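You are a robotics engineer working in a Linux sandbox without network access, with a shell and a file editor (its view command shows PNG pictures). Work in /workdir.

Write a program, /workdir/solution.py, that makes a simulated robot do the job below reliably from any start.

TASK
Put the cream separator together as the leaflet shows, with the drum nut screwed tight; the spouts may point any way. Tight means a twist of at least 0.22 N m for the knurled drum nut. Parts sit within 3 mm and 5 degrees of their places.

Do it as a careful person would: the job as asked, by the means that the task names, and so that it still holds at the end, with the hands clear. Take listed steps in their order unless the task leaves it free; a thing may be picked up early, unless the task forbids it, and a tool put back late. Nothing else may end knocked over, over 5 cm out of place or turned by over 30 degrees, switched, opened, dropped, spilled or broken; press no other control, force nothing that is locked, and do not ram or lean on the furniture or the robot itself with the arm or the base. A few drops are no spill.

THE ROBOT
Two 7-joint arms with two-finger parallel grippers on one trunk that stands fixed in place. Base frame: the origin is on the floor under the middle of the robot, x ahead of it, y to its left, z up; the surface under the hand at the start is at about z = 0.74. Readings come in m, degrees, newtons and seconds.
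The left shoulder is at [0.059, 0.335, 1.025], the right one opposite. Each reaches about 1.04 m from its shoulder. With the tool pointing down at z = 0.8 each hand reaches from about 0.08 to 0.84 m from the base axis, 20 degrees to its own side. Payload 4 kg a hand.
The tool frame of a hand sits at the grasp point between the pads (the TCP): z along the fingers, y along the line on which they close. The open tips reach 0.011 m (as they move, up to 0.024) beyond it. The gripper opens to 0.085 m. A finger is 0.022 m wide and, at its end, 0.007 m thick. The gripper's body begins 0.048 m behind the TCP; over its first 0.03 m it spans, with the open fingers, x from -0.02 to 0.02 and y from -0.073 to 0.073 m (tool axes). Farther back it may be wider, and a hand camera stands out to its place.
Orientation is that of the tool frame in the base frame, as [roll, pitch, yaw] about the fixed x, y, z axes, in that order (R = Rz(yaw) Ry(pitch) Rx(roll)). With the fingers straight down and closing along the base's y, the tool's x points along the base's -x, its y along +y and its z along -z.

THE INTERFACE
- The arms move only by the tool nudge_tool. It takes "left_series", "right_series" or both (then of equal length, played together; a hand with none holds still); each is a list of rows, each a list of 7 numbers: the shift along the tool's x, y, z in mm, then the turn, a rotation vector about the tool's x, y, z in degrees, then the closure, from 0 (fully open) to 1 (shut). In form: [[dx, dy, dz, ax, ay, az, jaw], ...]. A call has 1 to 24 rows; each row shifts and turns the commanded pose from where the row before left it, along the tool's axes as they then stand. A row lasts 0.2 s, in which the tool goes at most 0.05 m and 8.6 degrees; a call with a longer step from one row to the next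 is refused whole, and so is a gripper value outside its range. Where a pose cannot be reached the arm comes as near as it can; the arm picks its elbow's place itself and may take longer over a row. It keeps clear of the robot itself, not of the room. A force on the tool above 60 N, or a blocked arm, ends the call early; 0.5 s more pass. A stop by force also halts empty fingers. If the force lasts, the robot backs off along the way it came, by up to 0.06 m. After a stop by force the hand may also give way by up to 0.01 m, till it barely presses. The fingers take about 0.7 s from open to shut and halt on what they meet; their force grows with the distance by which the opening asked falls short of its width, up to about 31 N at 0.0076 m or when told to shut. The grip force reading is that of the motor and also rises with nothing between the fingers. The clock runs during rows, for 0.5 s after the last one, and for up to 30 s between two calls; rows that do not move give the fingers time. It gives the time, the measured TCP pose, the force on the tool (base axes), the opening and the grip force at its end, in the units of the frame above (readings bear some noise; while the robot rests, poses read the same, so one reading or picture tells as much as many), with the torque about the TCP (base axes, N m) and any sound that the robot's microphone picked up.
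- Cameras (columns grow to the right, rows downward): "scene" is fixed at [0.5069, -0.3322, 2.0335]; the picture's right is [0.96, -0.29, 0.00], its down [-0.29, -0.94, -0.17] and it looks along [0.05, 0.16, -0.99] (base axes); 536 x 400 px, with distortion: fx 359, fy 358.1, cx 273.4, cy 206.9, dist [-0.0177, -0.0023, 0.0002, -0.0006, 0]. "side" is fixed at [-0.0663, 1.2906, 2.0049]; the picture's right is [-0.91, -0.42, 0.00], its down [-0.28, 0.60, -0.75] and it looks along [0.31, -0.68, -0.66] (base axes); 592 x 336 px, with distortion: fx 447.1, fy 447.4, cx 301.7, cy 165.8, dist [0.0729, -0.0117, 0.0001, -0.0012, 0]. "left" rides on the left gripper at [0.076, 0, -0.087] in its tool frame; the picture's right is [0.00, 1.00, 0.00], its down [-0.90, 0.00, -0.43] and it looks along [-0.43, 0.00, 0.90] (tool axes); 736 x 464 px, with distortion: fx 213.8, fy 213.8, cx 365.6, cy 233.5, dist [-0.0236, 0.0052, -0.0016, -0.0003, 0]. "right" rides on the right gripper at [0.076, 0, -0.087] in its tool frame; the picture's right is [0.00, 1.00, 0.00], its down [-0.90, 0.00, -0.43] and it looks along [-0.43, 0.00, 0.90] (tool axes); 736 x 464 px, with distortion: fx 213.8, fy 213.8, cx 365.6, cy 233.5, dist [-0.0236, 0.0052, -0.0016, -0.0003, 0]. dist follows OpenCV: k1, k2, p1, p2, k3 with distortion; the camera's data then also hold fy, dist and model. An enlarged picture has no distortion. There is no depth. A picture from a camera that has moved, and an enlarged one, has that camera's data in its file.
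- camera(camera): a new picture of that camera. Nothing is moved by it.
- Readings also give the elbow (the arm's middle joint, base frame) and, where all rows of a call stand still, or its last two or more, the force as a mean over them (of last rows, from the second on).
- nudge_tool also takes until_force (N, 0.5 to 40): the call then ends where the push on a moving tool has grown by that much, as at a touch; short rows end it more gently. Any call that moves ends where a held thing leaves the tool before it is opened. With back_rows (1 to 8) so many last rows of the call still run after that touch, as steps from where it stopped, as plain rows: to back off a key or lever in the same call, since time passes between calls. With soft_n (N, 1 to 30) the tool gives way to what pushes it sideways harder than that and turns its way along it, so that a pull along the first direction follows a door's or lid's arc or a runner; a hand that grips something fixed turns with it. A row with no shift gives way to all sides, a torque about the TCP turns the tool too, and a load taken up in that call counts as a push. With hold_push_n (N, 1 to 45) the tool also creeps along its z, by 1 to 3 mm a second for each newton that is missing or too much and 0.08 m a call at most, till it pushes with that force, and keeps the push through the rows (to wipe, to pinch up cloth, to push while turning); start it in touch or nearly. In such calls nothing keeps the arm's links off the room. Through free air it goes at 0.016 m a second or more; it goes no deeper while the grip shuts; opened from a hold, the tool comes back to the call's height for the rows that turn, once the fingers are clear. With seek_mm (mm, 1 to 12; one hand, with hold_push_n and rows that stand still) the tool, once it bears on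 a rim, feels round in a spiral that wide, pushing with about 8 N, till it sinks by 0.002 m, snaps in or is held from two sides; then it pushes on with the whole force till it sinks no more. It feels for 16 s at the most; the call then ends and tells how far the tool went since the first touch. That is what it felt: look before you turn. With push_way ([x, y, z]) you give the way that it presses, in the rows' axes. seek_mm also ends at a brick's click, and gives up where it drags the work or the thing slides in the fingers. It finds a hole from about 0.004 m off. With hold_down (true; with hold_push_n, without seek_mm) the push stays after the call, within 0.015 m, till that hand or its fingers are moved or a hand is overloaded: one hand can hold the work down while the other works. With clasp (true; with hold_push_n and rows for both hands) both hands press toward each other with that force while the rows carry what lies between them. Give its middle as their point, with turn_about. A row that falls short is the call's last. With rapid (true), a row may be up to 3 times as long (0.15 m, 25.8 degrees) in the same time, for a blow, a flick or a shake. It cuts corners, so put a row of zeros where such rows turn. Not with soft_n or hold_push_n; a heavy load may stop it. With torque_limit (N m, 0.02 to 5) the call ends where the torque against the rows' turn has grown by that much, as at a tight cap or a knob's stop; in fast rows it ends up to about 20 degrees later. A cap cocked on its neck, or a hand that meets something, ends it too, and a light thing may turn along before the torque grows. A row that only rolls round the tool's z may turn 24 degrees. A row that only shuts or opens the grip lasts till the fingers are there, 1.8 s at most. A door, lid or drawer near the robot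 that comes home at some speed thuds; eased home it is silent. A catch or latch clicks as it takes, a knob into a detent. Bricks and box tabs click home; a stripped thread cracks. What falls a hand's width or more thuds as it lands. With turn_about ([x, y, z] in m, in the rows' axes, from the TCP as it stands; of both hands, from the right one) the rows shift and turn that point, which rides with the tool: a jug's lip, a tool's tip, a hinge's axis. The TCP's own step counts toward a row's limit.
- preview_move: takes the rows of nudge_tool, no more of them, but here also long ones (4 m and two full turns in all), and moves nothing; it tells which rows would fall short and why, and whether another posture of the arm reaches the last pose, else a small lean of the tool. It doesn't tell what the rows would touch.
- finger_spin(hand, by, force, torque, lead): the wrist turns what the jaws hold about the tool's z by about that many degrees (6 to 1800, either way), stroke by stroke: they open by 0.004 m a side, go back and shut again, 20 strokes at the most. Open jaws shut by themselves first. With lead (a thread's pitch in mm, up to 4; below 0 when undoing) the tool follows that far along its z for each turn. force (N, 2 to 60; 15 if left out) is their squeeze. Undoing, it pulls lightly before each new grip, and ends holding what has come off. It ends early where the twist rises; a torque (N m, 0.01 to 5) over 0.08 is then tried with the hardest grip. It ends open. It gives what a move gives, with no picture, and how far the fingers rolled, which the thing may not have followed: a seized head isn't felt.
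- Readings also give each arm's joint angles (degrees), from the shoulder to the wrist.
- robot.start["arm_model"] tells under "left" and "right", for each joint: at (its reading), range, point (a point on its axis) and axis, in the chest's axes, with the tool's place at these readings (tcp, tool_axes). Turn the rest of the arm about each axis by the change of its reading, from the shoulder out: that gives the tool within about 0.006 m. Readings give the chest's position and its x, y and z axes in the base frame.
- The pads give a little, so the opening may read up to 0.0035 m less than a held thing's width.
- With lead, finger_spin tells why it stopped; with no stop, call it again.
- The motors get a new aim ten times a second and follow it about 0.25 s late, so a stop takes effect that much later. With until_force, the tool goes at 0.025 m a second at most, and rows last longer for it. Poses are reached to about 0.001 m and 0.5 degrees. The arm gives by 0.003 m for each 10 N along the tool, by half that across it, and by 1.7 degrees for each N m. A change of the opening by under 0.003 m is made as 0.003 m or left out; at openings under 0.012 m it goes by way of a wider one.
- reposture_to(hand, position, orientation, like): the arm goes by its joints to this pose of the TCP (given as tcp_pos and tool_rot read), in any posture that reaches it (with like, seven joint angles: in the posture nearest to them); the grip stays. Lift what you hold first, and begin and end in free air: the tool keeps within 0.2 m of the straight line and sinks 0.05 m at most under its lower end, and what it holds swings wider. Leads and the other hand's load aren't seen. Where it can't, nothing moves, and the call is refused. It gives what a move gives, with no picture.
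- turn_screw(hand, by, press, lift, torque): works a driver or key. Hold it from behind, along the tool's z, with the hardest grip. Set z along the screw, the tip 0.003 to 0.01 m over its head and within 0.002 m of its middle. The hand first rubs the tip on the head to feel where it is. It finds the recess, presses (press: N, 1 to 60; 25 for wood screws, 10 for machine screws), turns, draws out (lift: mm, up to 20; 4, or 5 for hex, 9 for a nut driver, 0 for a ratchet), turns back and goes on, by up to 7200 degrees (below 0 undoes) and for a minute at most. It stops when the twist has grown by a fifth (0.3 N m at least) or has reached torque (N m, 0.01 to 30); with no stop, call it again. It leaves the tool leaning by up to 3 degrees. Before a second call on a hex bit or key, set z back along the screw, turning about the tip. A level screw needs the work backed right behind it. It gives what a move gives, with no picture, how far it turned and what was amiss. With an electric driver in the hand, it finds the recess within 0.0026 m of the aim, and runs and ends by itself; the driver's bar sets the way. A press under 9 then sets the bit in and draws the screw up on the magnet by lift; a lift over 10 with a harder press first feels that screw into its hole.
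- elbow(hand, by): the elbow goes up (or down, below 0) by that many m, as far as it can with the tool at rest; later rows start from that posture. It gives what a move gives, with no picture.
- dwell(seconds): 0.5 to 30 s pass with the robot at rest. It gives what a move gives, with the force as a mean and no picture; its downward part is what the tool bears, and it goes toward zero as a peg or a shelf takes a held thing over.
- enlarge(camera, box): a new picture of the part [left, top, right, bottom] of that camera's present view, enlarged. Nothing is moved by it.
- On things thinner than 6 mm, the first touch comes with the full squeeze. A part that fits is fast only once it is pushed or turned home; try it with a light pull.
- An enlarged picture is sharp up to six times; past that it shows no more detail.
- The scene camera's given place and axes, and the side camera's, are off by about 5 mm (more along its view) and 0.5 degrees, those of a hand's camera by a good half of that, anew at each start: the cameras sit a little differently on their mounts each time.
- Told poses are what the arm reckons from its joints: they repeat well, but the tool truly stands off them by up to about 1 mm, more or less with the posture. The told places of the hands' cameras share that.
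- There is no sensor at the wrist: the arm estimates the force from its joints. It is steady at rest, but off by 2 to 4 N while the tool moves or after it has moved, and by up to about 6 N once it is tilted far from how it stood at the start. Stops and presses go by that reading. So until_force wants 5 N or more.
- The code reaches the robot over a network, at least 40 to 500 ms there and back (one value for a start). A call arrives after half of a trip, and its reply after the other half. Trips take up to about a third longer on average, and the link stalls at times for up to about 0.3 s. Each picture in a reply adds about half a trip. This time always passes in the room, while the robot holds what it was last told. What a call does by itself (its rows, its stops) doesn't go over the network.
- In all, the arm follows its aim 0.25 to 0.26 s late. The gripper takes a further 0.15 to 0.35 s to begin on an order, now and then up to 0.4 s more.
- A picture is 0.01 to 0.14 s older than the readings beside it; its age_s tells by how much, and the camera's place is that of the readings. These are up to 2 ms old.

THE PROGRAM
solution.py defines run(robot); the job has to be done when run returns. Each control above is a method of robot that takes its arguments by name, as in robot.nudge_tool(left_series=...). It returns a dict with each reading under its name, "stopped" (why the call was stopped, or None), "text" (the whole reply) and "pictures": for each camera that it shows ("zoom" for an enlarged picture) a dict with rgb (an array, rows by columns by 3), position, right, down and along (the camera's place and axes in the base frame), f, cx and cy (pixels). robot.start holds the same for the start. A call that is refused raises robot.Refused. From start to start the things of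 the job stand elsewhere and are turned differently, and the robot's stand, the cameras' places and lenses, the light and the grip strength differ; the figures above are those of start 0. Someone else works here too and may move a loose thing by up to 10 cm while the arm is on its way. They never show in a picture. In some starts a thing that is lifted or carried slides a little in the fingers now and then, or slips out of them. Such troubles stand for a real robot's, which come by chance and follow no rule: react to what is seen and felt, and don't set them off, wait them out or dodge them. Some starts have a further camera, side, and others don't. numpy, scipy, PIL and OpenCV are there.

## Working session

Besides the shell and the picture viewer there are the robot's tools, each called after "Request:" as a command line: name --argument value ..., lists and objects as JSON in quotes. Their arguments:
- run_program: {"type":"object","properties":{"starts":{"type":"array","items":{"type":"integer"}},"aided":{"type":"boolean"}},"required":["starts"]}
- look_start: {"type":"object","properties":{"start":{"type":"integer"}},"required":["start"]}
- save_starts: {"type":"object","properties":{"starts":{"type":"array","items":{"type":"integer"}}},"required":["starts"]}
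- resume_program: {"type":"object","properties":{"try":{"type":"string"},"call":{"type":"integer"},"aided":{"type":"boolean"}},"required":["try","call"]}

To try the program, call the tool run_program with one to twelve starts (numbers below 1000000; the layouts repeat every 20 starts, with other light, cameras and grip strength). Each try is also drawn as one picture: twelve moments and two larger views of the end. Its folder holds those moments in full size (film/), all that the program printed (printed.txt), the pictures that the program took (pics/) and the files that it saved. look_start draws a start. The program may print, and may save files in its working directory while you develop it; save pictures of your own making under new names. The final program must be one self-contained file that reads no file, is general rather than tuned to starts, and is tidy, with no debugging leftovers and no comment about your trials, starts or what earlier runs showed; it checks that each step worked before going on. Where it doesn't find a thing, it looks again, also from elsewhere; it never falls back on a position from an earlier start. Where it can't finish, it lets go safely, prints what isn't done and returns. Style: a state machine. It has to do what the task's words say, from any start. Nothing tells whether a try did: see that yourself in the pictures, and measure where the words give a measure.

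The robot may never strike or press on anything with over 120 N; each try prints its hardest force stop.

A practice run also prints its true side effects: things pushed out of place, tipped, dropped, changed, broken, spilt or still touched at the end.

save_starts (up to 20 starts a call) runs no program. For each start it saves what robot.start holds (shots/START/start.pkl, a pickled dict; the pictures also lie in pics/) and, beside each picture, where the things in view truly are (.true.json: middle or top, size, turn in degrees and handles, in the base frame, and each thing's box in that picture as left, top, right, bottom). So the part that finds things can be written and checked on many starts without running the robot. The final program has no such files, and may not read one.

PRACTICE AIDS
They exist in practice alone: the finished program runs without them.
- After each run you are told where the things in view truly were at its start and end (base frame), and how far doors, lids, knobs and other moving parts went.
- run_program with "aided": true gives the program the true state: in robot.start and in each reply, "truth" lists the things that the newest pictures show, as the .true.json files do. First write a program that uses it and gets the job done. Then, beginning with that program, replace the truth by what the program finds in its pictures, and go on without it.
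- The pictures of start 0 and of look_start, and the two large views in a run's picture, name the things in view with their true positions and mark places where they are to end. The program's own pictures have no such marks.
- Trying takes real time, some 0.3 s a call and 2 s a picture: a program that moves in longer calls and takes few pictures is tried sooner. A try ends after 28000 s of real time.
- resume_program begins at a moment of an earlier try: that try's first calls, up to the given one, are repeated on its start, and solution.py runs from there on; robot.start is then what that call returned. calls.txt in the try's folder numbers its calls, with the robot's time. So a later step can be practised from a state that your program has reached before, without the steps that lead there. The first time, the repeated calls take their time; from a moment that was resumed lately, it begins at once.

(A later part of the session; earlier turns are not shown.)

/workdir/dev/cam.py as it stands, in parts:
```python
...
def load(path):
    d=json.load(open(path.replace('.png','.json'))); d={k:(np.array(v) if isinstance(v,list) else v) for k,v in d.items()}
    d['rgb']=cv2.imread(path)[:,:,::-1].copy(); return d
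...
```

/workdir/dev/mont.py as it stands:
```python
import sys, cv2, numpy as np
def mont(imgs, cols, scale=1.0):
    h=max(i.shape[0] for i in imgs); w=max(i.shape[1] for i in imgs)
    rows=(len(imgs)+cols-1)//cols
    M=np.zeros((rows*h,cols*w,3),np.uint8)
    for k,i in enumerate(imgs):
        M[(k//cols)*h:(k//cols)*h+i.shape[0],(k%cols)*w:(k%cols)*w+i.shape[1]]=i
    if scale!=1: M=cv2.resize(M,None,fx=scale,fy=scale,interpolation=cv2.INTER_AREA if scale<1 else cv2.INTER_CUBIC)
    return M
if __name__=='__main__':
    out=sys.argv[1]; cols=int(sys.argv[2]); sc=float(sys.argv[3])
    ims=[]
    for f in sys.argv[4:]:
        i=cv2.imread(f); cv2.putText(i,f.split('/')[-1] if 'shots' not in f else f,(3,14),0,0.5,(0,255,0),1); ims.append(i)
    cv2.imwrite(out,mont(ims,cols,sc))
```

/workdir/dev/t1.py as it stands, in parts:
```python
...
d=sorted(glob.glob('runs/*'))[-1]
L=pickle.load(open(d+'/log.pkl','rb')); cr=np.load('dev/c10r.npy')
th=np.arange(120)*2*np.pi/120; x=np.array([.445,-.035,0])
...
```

```bash
cd /workdir && python3 dev/mont.py dev/m1.png 4 0.55 runs/003_start10/pics/*_zoom.png && python3 dev/mont.py dev/m2.png 4 0.55 runs/004_start10/pics/*_zoom.png; ls runs/006_start10/pics/*.png runs/007_start18/pics/*.png | tr '\n' ' '
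```

```text
runs/006_start10/pics/000_left.png runs/006_start10/pics/000_right.png runs/006_start10/pics/000_scene.png runs/006_start10/pics/000_side.png runs/006_start10/pics/007_zoom.png runs/006_start10/pics/009_zoom.png runs/006_start10/pics/012_zoom.png runs/006_start10/pics/014_zoom.png runs/006_start10/pics/016_zoom.png runs/006_start10/pics/019_zoom.png runs/006_start10/pics/021_zoom.png runs/006_start10/pics/023_zoom.png runs/006_start10/pics/025_zoom.png runs/006_start10/pics/028_zoom.png runs/006_start10/pics/030_zoom.png runs/006_start10/pics/032_zoom.png runs/006_start10/pics/034_zoom.png runs/006_start10/pics/058_zoom.png runs/006_start10/pics/060_zoom.png runs/006_start10/pics/063_zoom.png runs/006_start10/pics/064_zoom.png runs/006_start10/pics/065_zoom.png runs/007_start18/pics/000_left.png runs/007_start18/pics/000_right.png runs/007_start18/pics/000_scene.png runs/007_start18/pics/000_side.png runs/007_start18/pics/005_zoom.png runs/007_start18/pics/008_zoom.png runs/007_start18/pics/012_zoom.png runs/007_start18/pics/015_zoom.png runs/007_start18/pics/020_zoom.png runs/007_start18/pics/022_zoom.png runs/007_start18/pics/025_zoom.png runs/007_start18/pics/027_zoom.png runs/007_start18/pics/030_zoom.png runs/007_start18/pics/034_zoom.png 
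```

View /workdir/dev/m1.png

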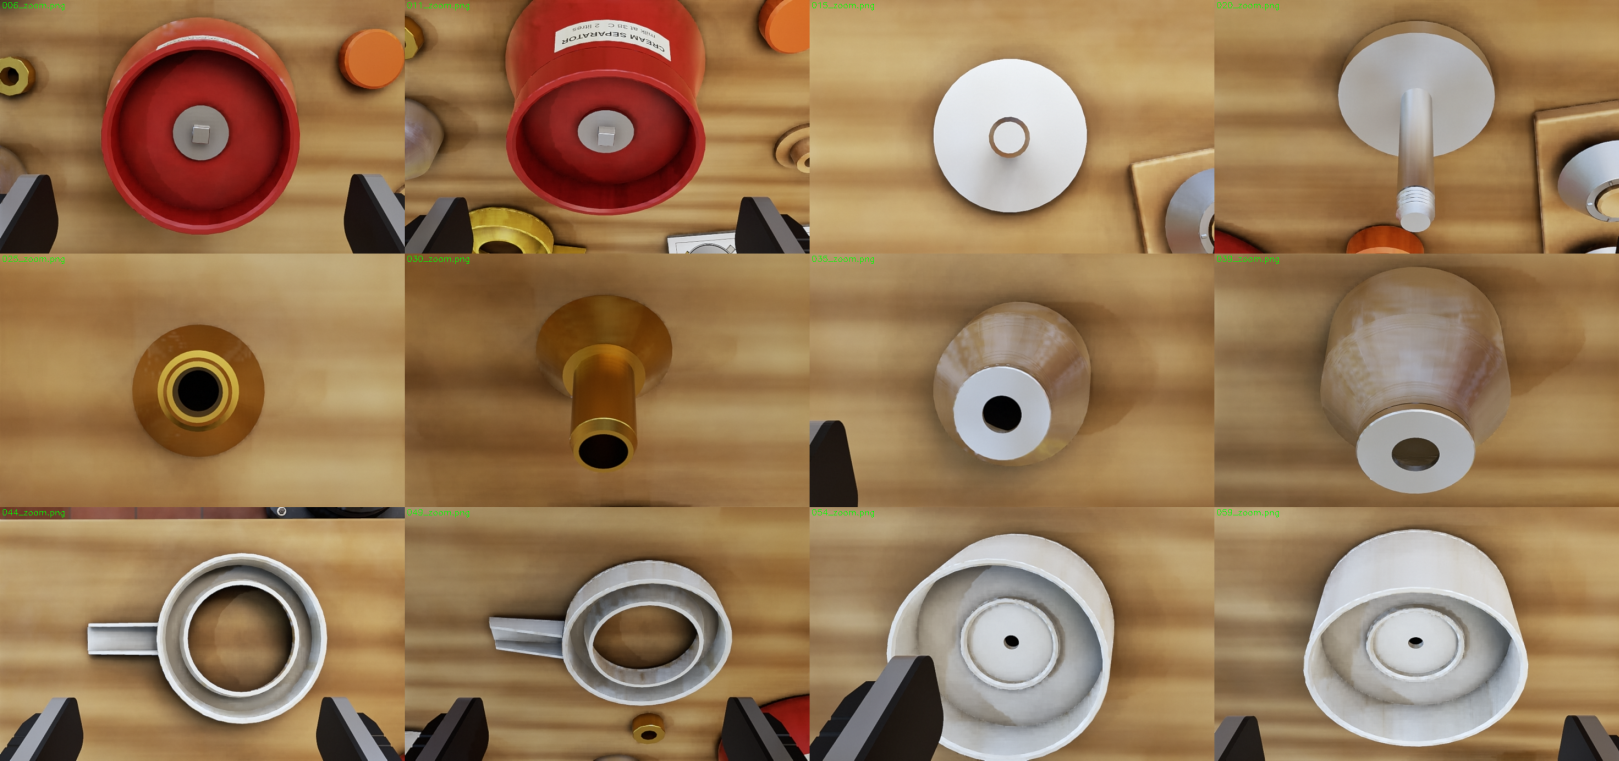

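View /workdir/dev/m2.png

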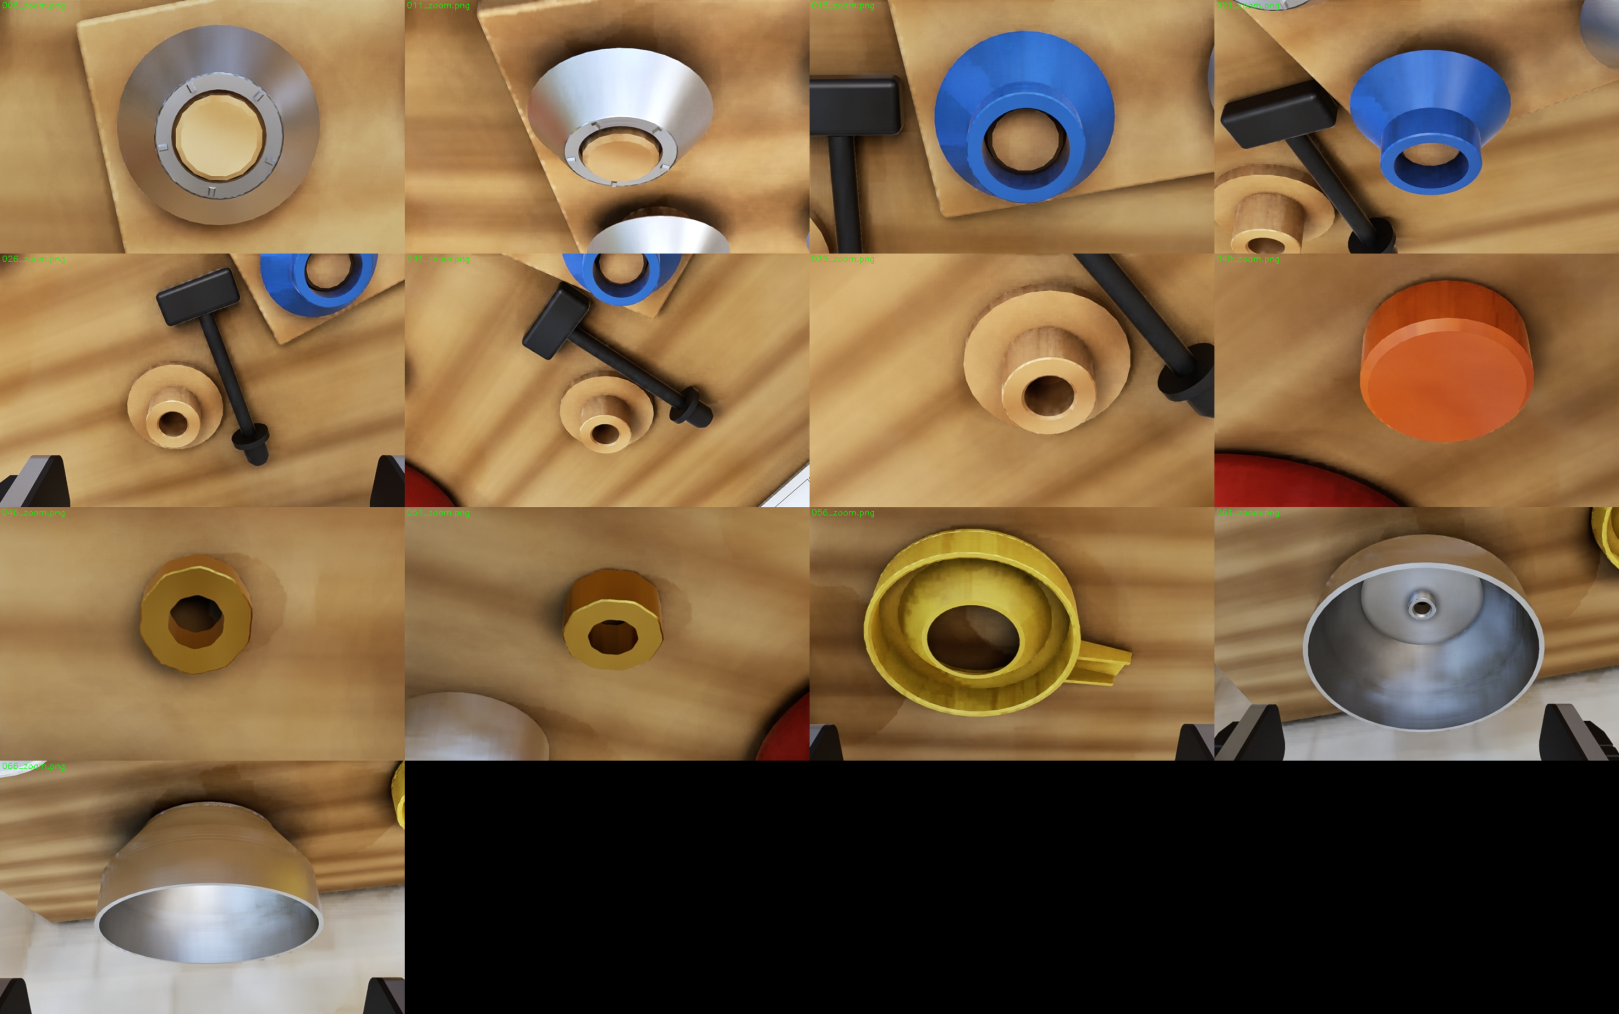

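```bash
cd /workdir && python3 dev/mont.py dev/m1.png 3 0.75 runs/007_start18/pics/*_zoom.png; ls runs/002_start10/pics/*.png | tr '\n' ' '
```

```text
runs/002_start10/pics/000_left.png runs/002_start10/pics/000_right.png runs/002_start10/pics/000_scene.png runs/002_start10/pics/000_side.png runs/002_start10/pics/001_zoom.png runs/002_start10/pics/002_zoom.png runs/002_start10/pics/003_zoom.png runs/002_start10/pics/004_zoom.png runs/002_start10/pics/005_zoom.png 
```

View /workdir/dev/m1.png

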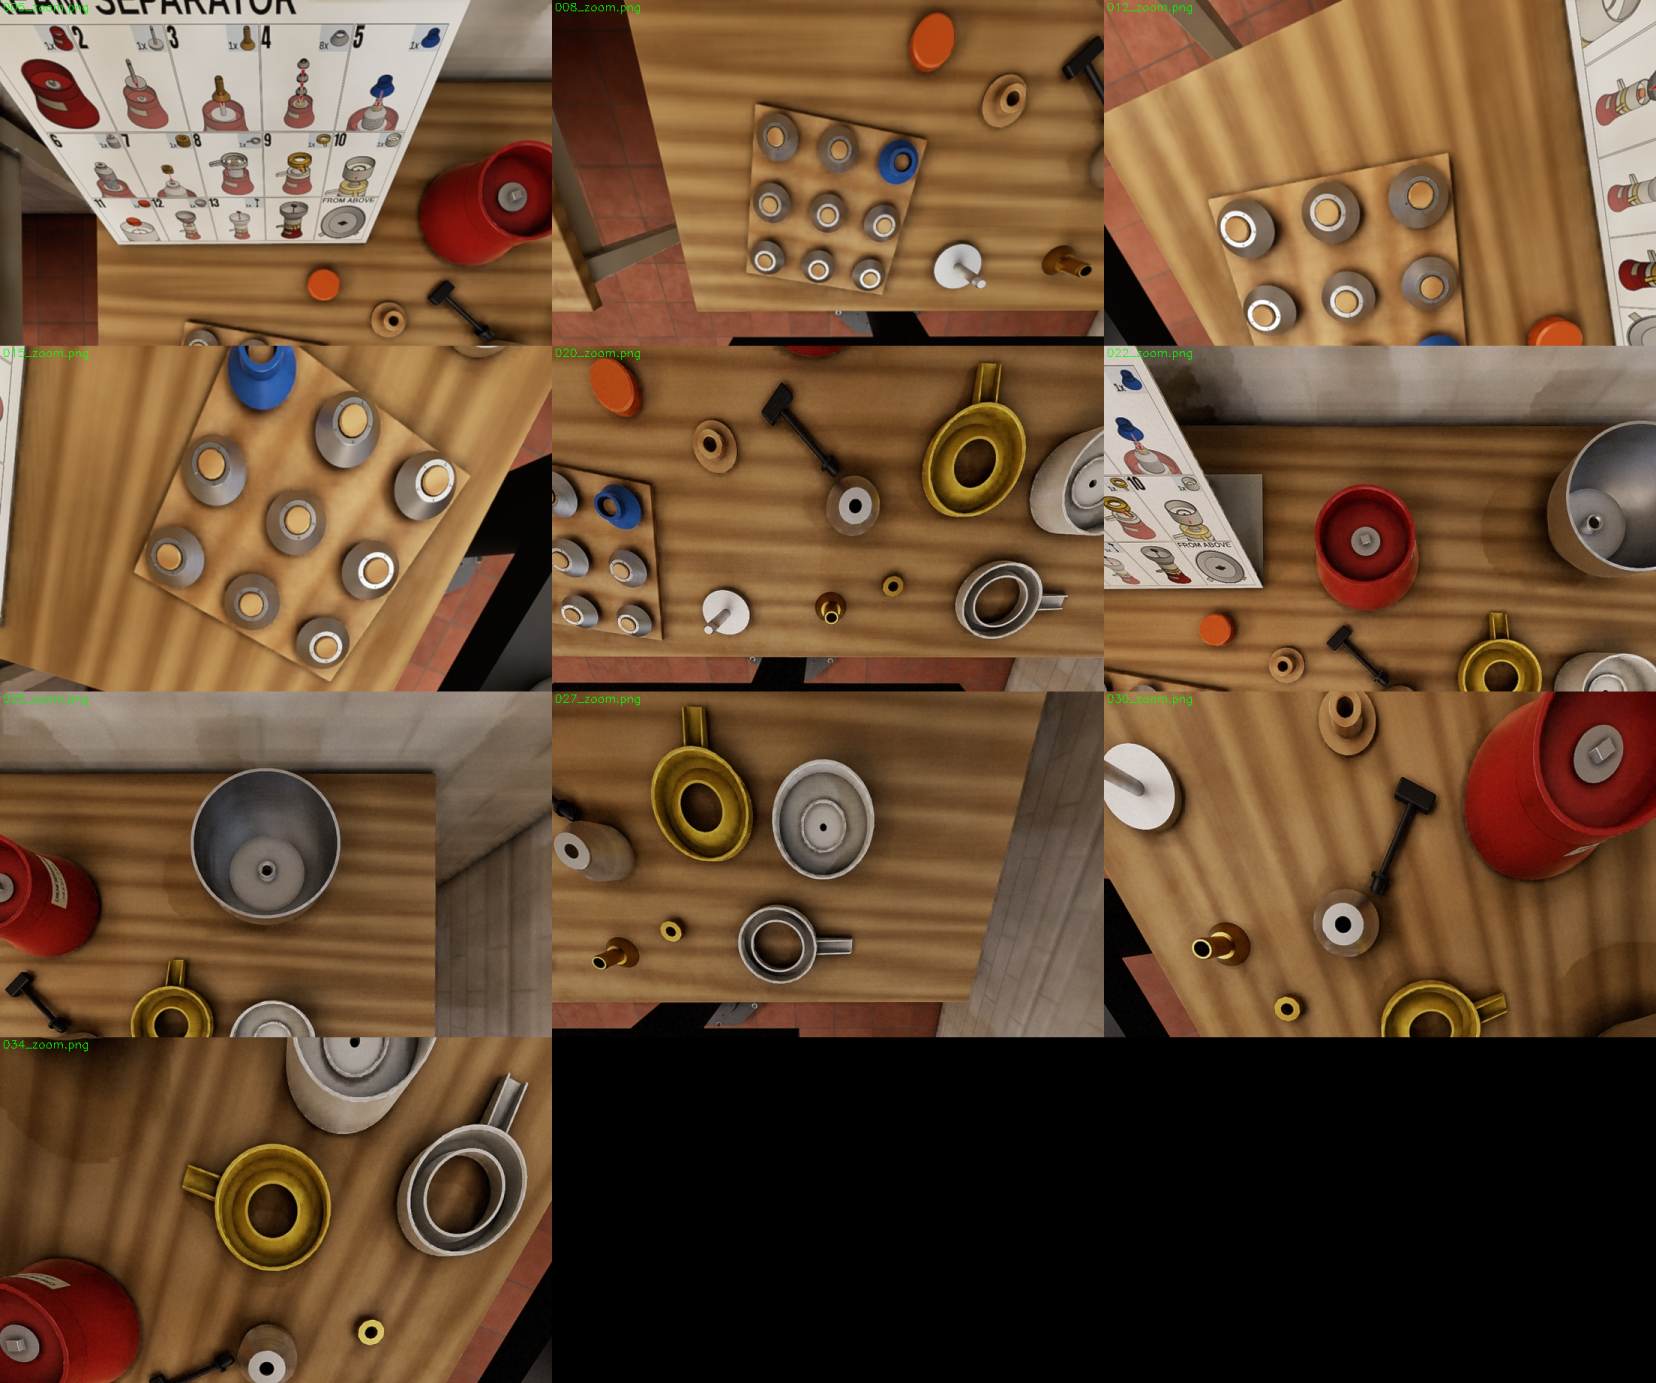

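```bash
cd /workdir && python3 dev/mont.py dev/m1.png 2 1.0 runs/002_start10/pics/00[1-5]_zoom.png; python3 dev/mont.py dev/m2.png 4 0.55 runs/006_start10/pics/*_zoom.png
```

```text
(no output)
```

View /workdir/dev/m1.png

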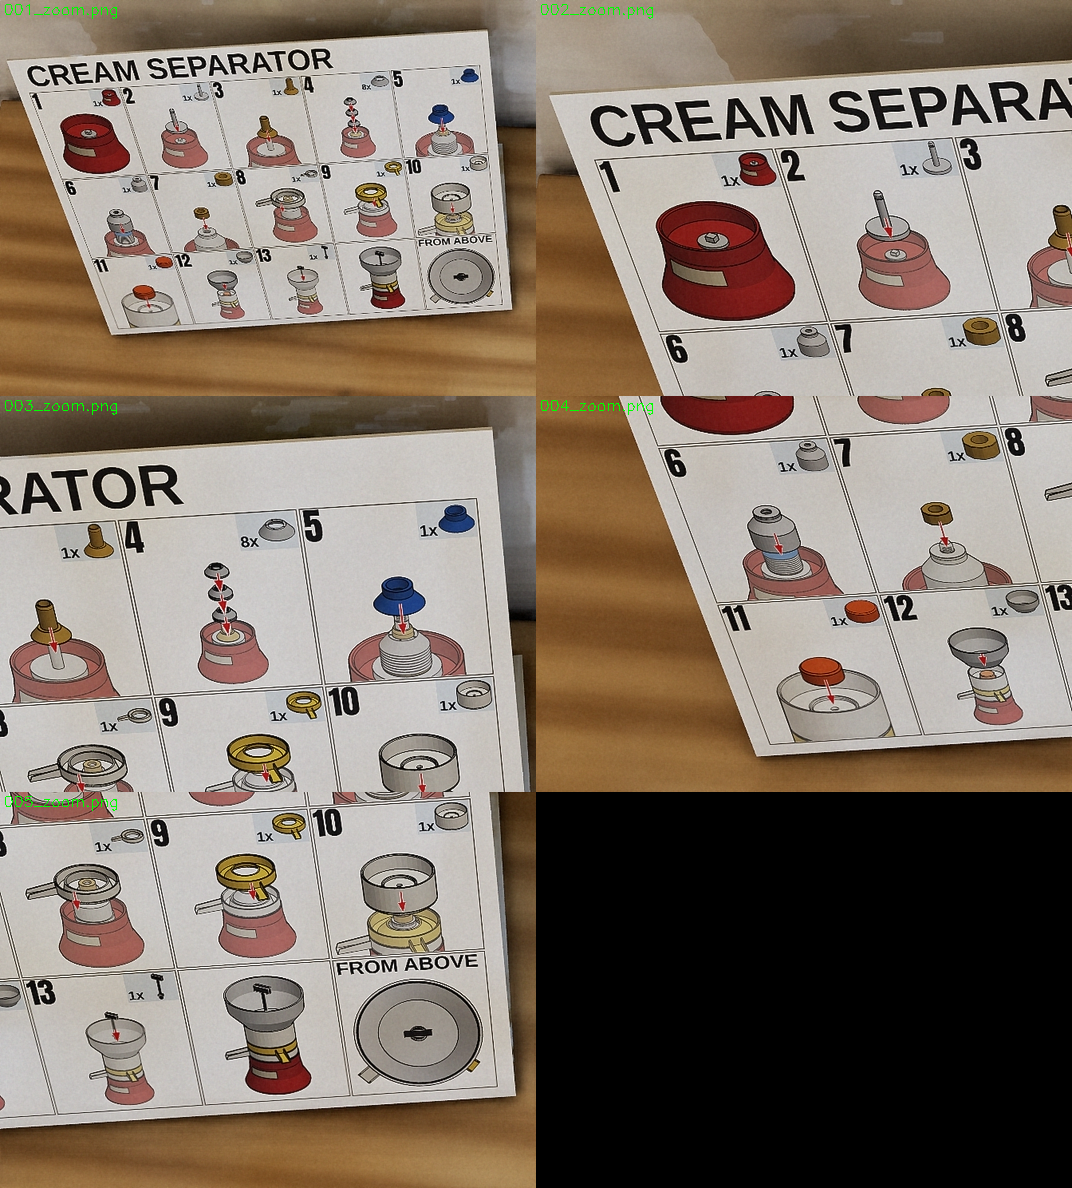

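View /workdir/dev/m2.png

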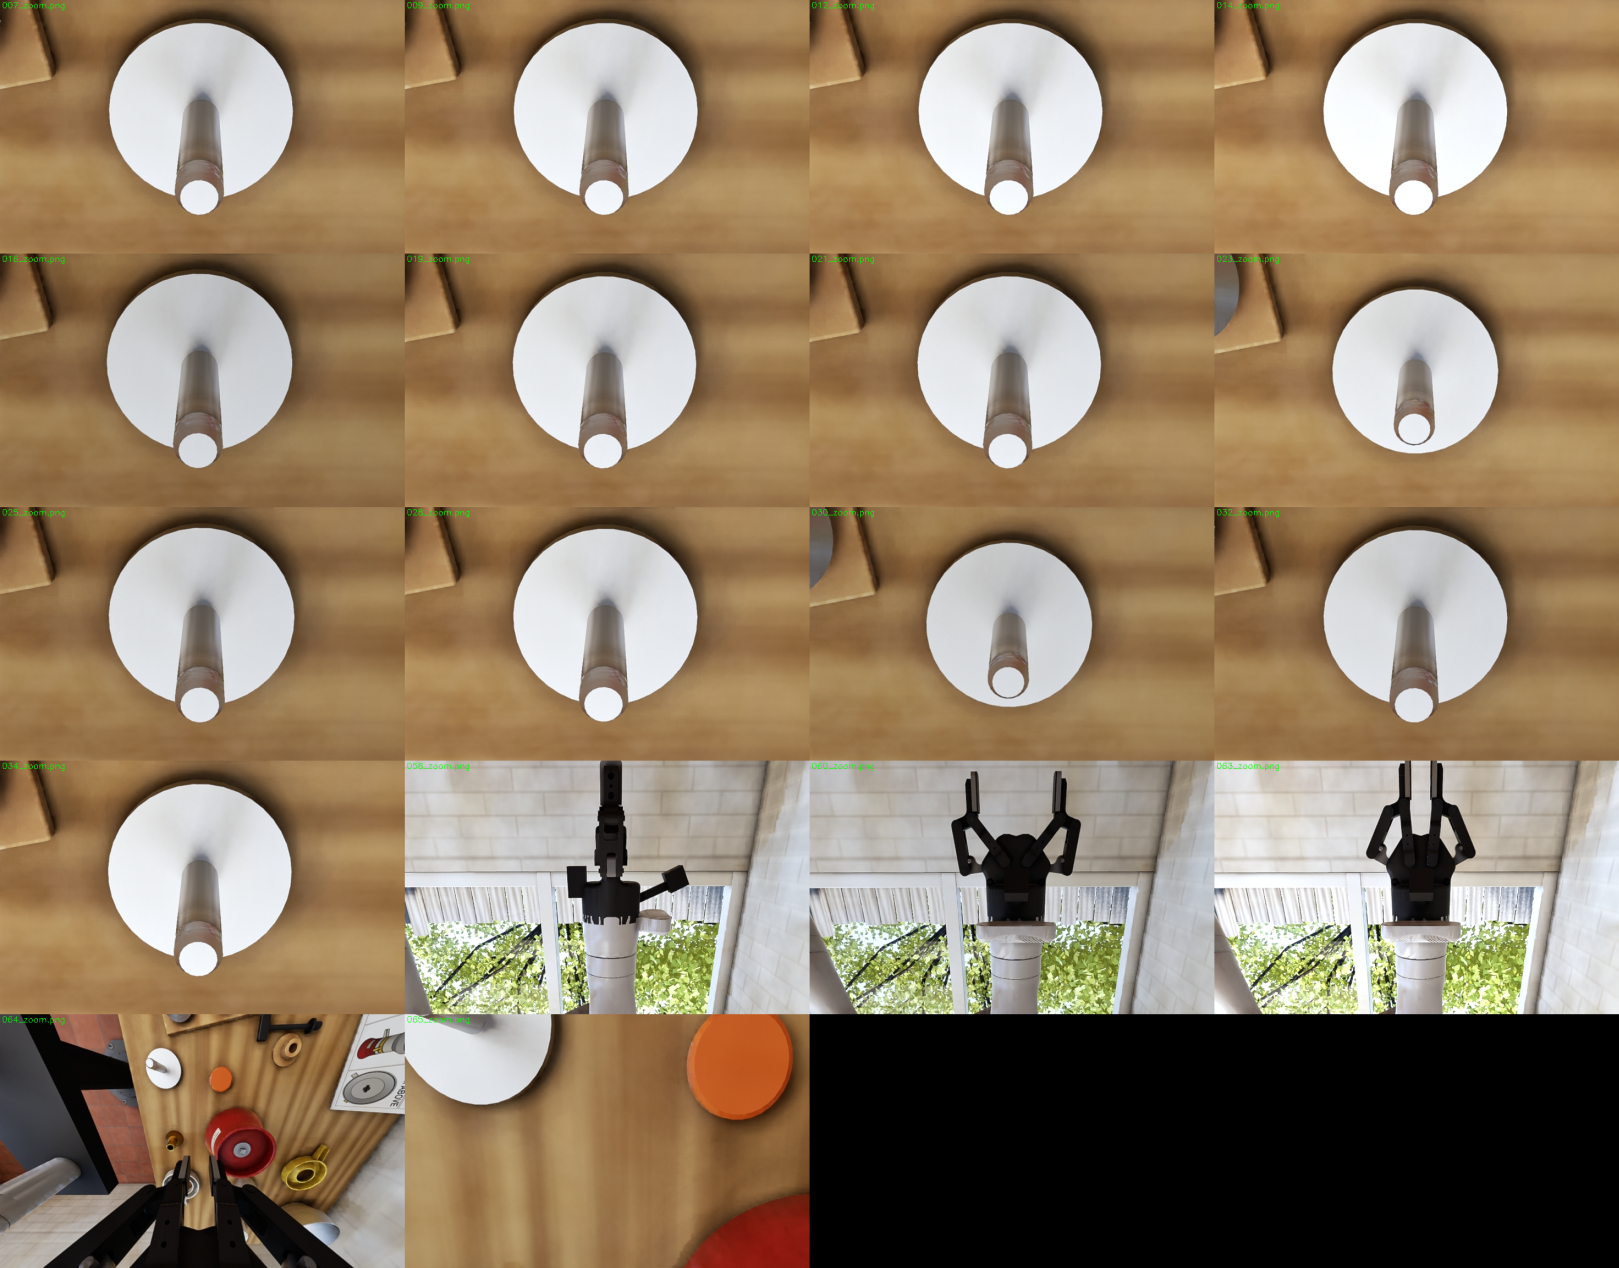

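Request:
run_program --starts '[20,21,23,24,28,35]'

```text
start 20: the program ran to its end; ended at 39 s after 25 calls; force stops 0; side effects: none; picture: runs/008_start20/film.png
truly, at the start (base frame, m): separator motor base middle [0.581, -0.125, 0.796], turned -93.0 degrees; drum base middle [0.384, 0.034, 0.787], turned -67.0 degrees; brass distributor middle [0.514, 0.076, 0.768], turned 81.0 degrees; cone disc middle [0.375, 0.357, 0.771], turned -76.0 degrees; cone disc middle [0.396, 0.272, 0.771], turned -76.0 degrees; cone disc middle [0.417, 0.186, 0.771], turned -76.0 degrees; cone disc middle [0.461, 0.378, 0.771], turned -76.0 degrees; cone disc middle [0.481, 0.292, 0.771], turned -76.0 degrees; cone disc middle [0.502, 0.207, 0.771], turned -76.0 degrees; cone disc middle [0.546, 0.399, 0.771], turned -76.0 degrees; cone disc middle [0.567, 0.313, 0.771], turned -76.0 degrees; blue parting cone middle [0.588, 0.228, 0.776], turned -76.0 degrees; drum hood middle [0.37, -0.082, 0.774], turned -92.0 degrees; white skim spout middle [0.408, -0.544, 0.756], turned -18.0 degrees; yellow cream spout middle [0.643, -0.301, 0.756], turned 93.0 degrees; float chamber middle [0.613, -0.483, 0.774], turned -90.0 degrees
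truly, at the end (base frame, m): separator motor base middle [0.581, -0.125, 0.796], turned -93.0 degrees; drum base middle [0.384, 0.034, 0.787], turned -67.0 degrees; brass distributor middle [0.514, 0.076, 0.768], turned 81.0 degrees; cone disc middle [0.375, 0.357, 0.771], turned -76.0 degrees; cone disc middle [0.396, 0.272, 0.771], turned -76.0 degrees; cone disc middle [0.417, 0.186, 0.771], turned -76.0 degrees; cone disc middle [0.461, 0.378, 0.771], turned -76.0 degrees; cone disc middle [0.481, 0.292, 0.771], turned -76.0 degrees; cone disc middle [0.502, 0.207, 0.771], turned -76.0 degrees; cone disc middle [0.546, 0.399, 0.771], turned -76.0 degrees; cone disc middle [0.567, 0.313, 0.771], turned -76.0 degrees; blue parting cone middle [0.588, 0.228, 0.776], turned -76.0 degrees; drum hood middle [0.37, -0.082, 0.774], turned -92.0 degrees; white skim spout middle [0.408, -0.544, 0.756], turned -18.0 degrees; yellow cream spout middle [0.643, -0.301, 0.756], turned 93.0 degrees; float chamber middle [0.613, -0.483, 0.774], turned -90.0 degrees

start 21: the program ran to its end; ended at 42 s after 26 calls; force stops 0; side effects: none; picture: runs/008_start21/film.png
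truly, at the start (base frame, m): separator motor base middle [0.53, -0.05, 0.796], turned -90.0 degrees; drum base middle [0.419, 0.115, 0.787], turned 30.0 degrees; brass distributor middle [0.396, -0.216, 0.768], turned 97.0 degrees; cone disc middle [0.412, 0.431, 0.771], turned -84.0 degrees; cone disc middle [0.421, 0.343, 0.771], turned -84.0 degrees; cone disc middle [0.43, 0.256, 0.771], turned -84.0 degrees; cone disc middle [0.5, 0.44, 0.771], turned -84.0 degrees; cone disc middle [0.509, 0.352, 0.771], turned -84.0 degrees; cone disc middle [0.517, 0.264, 0.771], turned -84.0 degrees; cone disc middle [0.587, 0.448, 0.771], turned -84.0 degrees; cone disc middle [0.596, 0.361, 0.771], turned -84.0 degrees; blue parting cone middle [0.605, 0.273, 0.776], turned -84.0 degrees; drum hood middle [0.36, -0.008, 0.774], turned 179.0 degrees; white skim spout middle [0.337, -0.379, 0.756], turned 174.0 degrees; yellow cream spout middle [0.642, -0.275, 0.756], turned 74.0 degrees; float chamber middle [0.524, -0.483, 0.774], turned -55.0 degrees
truly, at the end (base frame, m): separator motor base middle [0.53, -0.05, 0.796], turned -90.0 degrees; drum base middle [0.419, 0.115, 0.787], turned 30.0 degrees; brass distributor middle [0.396, -0.216, 0.768], turned 97.0 degrees; cone disc middle [0.412, 0.431, 0.771], turned -84.0 degrees; cone disc middle [0.421, 0.343, 0.771], turned -84.0 degrees; cone disc middle [0.43, 0.256, 0.771], turned -84.0 degrees; cone disc middle [0.5, 0.44, 0.771], turned -84.0 degrees; cone disc middle [0.509, 0.352, 0.771], turned -84.0 degrees; cone disc middle [0.517, 0.264, 0.771], turned -84.0 degrees; cone disc middle [0.587, 0.448, 0.771], turned -84.0 degrees; cone disc middle [0.596, 0.361, 0.771], turned -84.0 degrees;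 blue parting cone middle [0.605, 0.273, 0.776], turned -84.0 degrees; drum hood middle [0.36, -0.008, 0.774], turned 179.0 degrees; white skim spout middle [0.337, -0.379, 0.756], turned 174.0 degrees; yellow cream spout middle [0.642, -0.275, 0.756], turned 74.0 degrees; float chamber middle [0.524, -0.483, 0.774], turned -55.0 degrees

start 23: the program ran to its end; ended at 36 s after 29 calls; force stops 0; side effects: none; picture: runs/008_start23/film.png
truly, at the start (base frame, m): separator motor base middle [0.613, -0.205, 0.796], turned -5.0 degrees; drum base middle [0.444, -0.022, 0.787], turned -97.0 degrees; brass distributor middle [0.596, -0.381, 0.768], turned 150.0 degrees; cone disc middle [0.421, 0.282, 0.771], turned -86.0 degrees; cone disc middle [0.427, 0.194, 0.771], turned -86.0 degrees; cone disc middle [0.433, 0.106, 0.771], turned -86.0 degrees; cone disc middle [0.509, 0.288, 0.771], turned -86.0 degrees; cone disc middle [0.515, 0.2, 0.771], turned -86.0 degrees; cone disc middle [0.521, 0.112, 0.771], turned -86.0 degrees; cone disc middle [0.597, 0.294, 0.771], turned -86.0 degrees; cone disc middle [0.603, 0.206, 0.771], turned -86.0 degrees; blue parting cone middle [0.609, 0.118, 0.776], turned -86.0 degrees; drum hood middle [0.387, -0.282, 0.774], turned 107.0 degrees; white skim spout middle [0.393, -0.541, 0.756], turned 147.0 degrees; yellow cream spout middle [0.856, -0.595, 0.756], turned 34.0 degrees; float chamber middle [0.593, -0.644, 0.774], turned 102.0 degrees
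truly, at the end (base frame, m): separator motor base middle [0.613, -0.205, 0.796], turned -5.0 degrees; drum base middle [0.444, -0.022, 0.787], turned -97.0 degrees; brass distributor middle [0.596, -0.381, 0.768], turned 150.0 degrees; cone disc middle [0.421, 0.282, 0.771], turned -86.0 degrees; cone disc middle [0.427, 0.194, 0.771], turned -86.0 degrees; cone disc middle [0.433, 0.106, 0.771], turned -86.0 degrees; cone disc middle [0.509, 0.288, 0.771], turned -86.0 degrees; cone disc middle [0.515, 0.2, 0.771], turned -86.0 degrees; cone disc middle [0.521, 0.112, 0.771], turned -86.0 degrees; cone disc middle [0.597, 0.294, 0.771], turned -86.0 degrees; cone disc middle [0.603, 0.206, 0.771], turned -86.0 degrees; blue parting cone middle [0.609, 0.118, 0.776], turned -86.0 degrees; drum hood middle [0.387, -0.282, 0.774], turned 107.0 degrees; white skim spout middle [0.393, -0.541, 0.756], turned 147.0 degrees; yellow cream spout middle [0.856, -0.595, 0.756], turned 34.0 degrees; float chamber middle [0.593, -0.644, 0.774], turned 102.0 degrees

start 24: the program ran to its end; ended at 29 s after 29 calls; force stops 0; side effects: none; picture: runs/008_start24/film.png
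truly, at the start (base frame, m): separator motor base middle [0.58, -0.25, 0.796], turned -90.0 degrees; drum base middle [0.382, -0.082, 0.787], turned -89.0 degrees; brass distributor middle [0.428, -0.19, 0.768], turned 99.0 degrees; cone disc middle [0.513, 0.162, 0.771], turned -88.0 degrees; cone disc middle [0.517, 0.074, 0.771], turned -88.0 degrees; cone disc middle [0.52, -0.014, 0.771], turned -88.0 degrees; cone disc middle [0.601, 0.166, 0.771], turned -88.0 degrees; cone disc middle [0.605, 0.078, 0.771], turned -88.0 degrees; cone disc middle [0.608, -0.01, 0.771], turned -88.0 degrees; cone disc middle [0.689, 0.17, 0.771], turned -88.0 degrees; cone disc middle [0.693, 0.082, 0.771], turned -88.0 degrees; blue parting cone middle [0.696, -0.006, 0.776], turned -88.0 degrees; drum hood middle [0.412, -0.29, 0.774], turned -172.0 degrees; white skim spout middle [0.387, -0.509, 0.756], turned -166.0 degrees; yellow cream spout middle [0.784, -0.369, 0.756], turned 172.0 degrees; float chamber middle [0.578, -0.663, 0.774], turned 84.0 degrees
truly, at the end (base frame, m): separator motor base middle [0.58, -0.25, 0.796], turned -90.0 degrees; drum base middle [0.382, -0.082, 0.787], turned -89.0 degrees; brass distributor middle [0.428, -0.19, 0.768], turned 99.0 degrees; cone disc middle [0.513, 0.162, 0.771], turned -88.0 degrees; cone disc middle [0.517, 0.074, 0.771], turned -88.0 degrees; cone disc middle [0.52, -0.014, 0.771], turned -88.0 degrees; cone disc middle [0.601, 0.166, 0.771], turned -88.0 degrees; cone disc middle [0.605, 0.078, 0.771], turned -88.0 degrees; cone disc middle [0.608, -0.01, 0.771], turned -88.0 degrees; cone disc middle [0.689, 0.17, 0.771], turned -88.0 degrees; cone disc middle [0.693, 0.082, 0.771], turned -88.0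 degrees; blue parting cone middle [0.696, -0.006, 0.776], turned -88.0 degrees; drum hood middle [0.412, -0.29, 0.774], turned -172.0 degrees; white skim spout middle [0.387, -0.509, 0.756], turned -166.0 degrees; yellow cream spout middle [0.784, -0.369, 0.756], turned 172.0 degrees; float chamber middle [0.578, -0.663, 0.774], turned 84.0 degrees

start 28: the program ran to its end; ended at 33 s after 29 calls; force stops 0; side effects: none; picture: runs/008_start28/film.png
truly, at the start (base frame, m): separator motor base middle [0.501, -0.173, 0.796], turned -75.0 degrees; drum base middle [0.325, 0.036, 0.787], turned -74.0 degrees; brass distributor middle [0.259, -0.08, 0.768], turned 40.0 degrees; cone disc middle [0.359, 0.361, 0.771], turned -101.0 degrees; cone disc middle [0.342, 0.274, 0.771], turned -101.0 degrees; cone disc middle [0.326, 0.188, 0.771], turned -101.0 degrees; cone disc middle [0.446, 0.344, 0.771], turned -101.0 degrees; cone disc middle [0.429, 0.258, 0.771], turned -101.0 degrees; cone disc middle [0.412, 0.171, 0.771], turned -101.0 degrees; cone disc middle [0.532, 0.327, 0.771], turned -101.0 degrees; cone disc middle [0.515, 0.241, 0.771], turned -101.0 degrees; blue parting cone middle [0.498, 0.154, 0.776], turned -101.0 degrees; drum hood middle [0.321, -0.233, 0.774], turned 128.0 degrees; white skim spout middle [0.323, -0.453, 0.756], turned -5.0 degrees; yellow cream spout middle [0.743, -0.229, 0.756], turned 96.0 degrees; float chamber middle [0.503, -0.479, 0.774], turned 103.0 degrees
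truly, at the end (base frame, m): separator motor base middle [0.501, -0.173, 0.796], turned -75.0 degrees; drum base middle [0.325, 0.036, 0.787], turned -74.0 degrees; brass distributor middle [0.259, -0.08, 0.768], turned 40.0 degrees; cone disc middle [0.359, 0.361, 0.771], turned -101.0 degrees; cone disc middle [0.342, 0.274, 0.771], turned -101.0 degrees; cone disc middle [0.326, 0.188, 0.771], turned -101.0 degrees; cone disc middle [0.446, 0.344, 0.771], turned -101.0 degrees; cone disc middle [0.429, 0.258, 0.771], turned -101.0 degrees; cone disc middle [0.412, 0.171, 0.771], turned -101.0 degrees; cone disc middle [0.532, 0.327, 0.771], turned -101.0 degrees; cone disc middle [0.515, 0.241, 0.771], turned -101.0 degrees; blue parting cone middle [0.498, 0.154, 0.776], turned -101.0 degrees; drum hood middle [0.321, -0.233, 0.774], turned 128.0 degrees; white skim spout middle [0.323, -0.453, 0.756], turned -5.0 degrees; yellow cream spout middle [0.743, -0.229, 0.756], turned 96.0 degrees; float chamber middle [0.503, -0.479, 0.774], turned 103.0 degrees

start 35: the program ran to its end; ended at 36 s after 29 calls; force stops 0; side effects: none; picture: runs/008_start35/film.png
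truly, at the start (base frame, m): separator motor base middle [0.763, -0.317, 0.796], turned -97.0 degrees; drum base middle [0.28, -0.08, 0.787], turned -78.0 degrees; brass distributor middle [0.417, -0.221, 0.768], turned 85.0 degrees; cone disc middle [0.325, 0.251, 0.771], turned -104.0 degrees; cone disc middle [0.305, 0.166, 0.771], turned -104.0 degrees; cone disc middle [0.284, 0.08, 0.771], turned -104.0 degrees; cone disc middle [0.411, 0.23, 0.771], turned -104.0 degrees; cone disc middle [0.39, 0.145, 0.771], turned -104.0 degrees; cone disc middle [0.369, 0.059, 0.771], turned -104.0 degrees; cone disc middle [0.496, 0.209, 0.771], turned -104.0 degrees; cone disc middle [0.475, 0.124, 0.771], turned -104.0 degrees; blue parting cone middle [0.455, 0.039, 0.776], turned -104.0 degrees; drum hood middle [0.307, -0.192, 0.774], turned -77.0 degrees; white skim spout middle [0.31, -0.537, 0.756], turned -8.0 degrees; yellow cream spout middle [0.506, -0.455, 0.756], turned 88.0 degrees; float chamber middle [0.537, -0.633, 0.774], turned -51.0 degrees
truly, at the end (base frame, m): separator motor base middle [0.763, -0.317, 0.796], turned -97.0 degrees; drum base middle [0.28, -0.08, 0.787], turned -78.0 degrees; brass distributor middle [0.417, -0.221, 0.768], turned 85.0 degrees; cone disc middle [0.325, 0.251, 0.771], turned -104.0 degrees; cone disc middle [0.305, 0.166, 0.771], turned -104.0 degrees; cone disc middle [0.284, 0.08, 0.771], turned -104.0 degrees; cone disc middle [0.411, 0.23, 0.771], turned -104.0 degrees; cone disc middle [0.39, 0.145, 0.771], turned -104.0 degrees; cone disc middle [0.369, 0.059, 0.771], turned -104.0 degrees; cone disc middle [0.496, 0.209, 0.771], turned -104.0 degrees; cone disc middle [0.475, 0.124, 0.771], turned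 -104.0 degrees; blue parting cone middle [0.455, 0.039, 0.776], turned -104.0 degrees; drum hood middle [0.307, -0.192, 0.774], turned -77.0 degrees; white skim spout middle [0.31, -0.537, 0.756], turned -8.0 degrees; yellow cream spout middle [0.506, -0.455, 0.756], turned 88.0 degrees; float chamber middle [0.537, -0.633, 0.774], turned -51.0 degrees
```

```bash
cd /workdir && ls runs && cat > dev/t2.py <<'E'
import sys,pickle,glob; sys.path.insert(0,'dev')
from cam import *; from mont import mont
ims=[]
for d in sorted(glob.glob('runs/00[78]_*')):
    L=pickle.load(open(d+'/log.pkl','rb'))
    ims+= [L[0]['pic']['rgb'][:,:,::-1].copy(), L[5]['pic']['rgb'][:,:,::-1].copy()]
    cv2.putText(ims[-1],d,(3,20),0,0.7,(0,255,0),2)
cv2.imwrite('dev/m1.png',mont(ims,4,0.55))
E
python3 dev/t2.py
```

```text
002_start10
003_start10
004_start10
005_start10
006_start10
007_start18
007_start2
008_start20
008_start21
008_start23
008_start24
008_start28
008_start35
```

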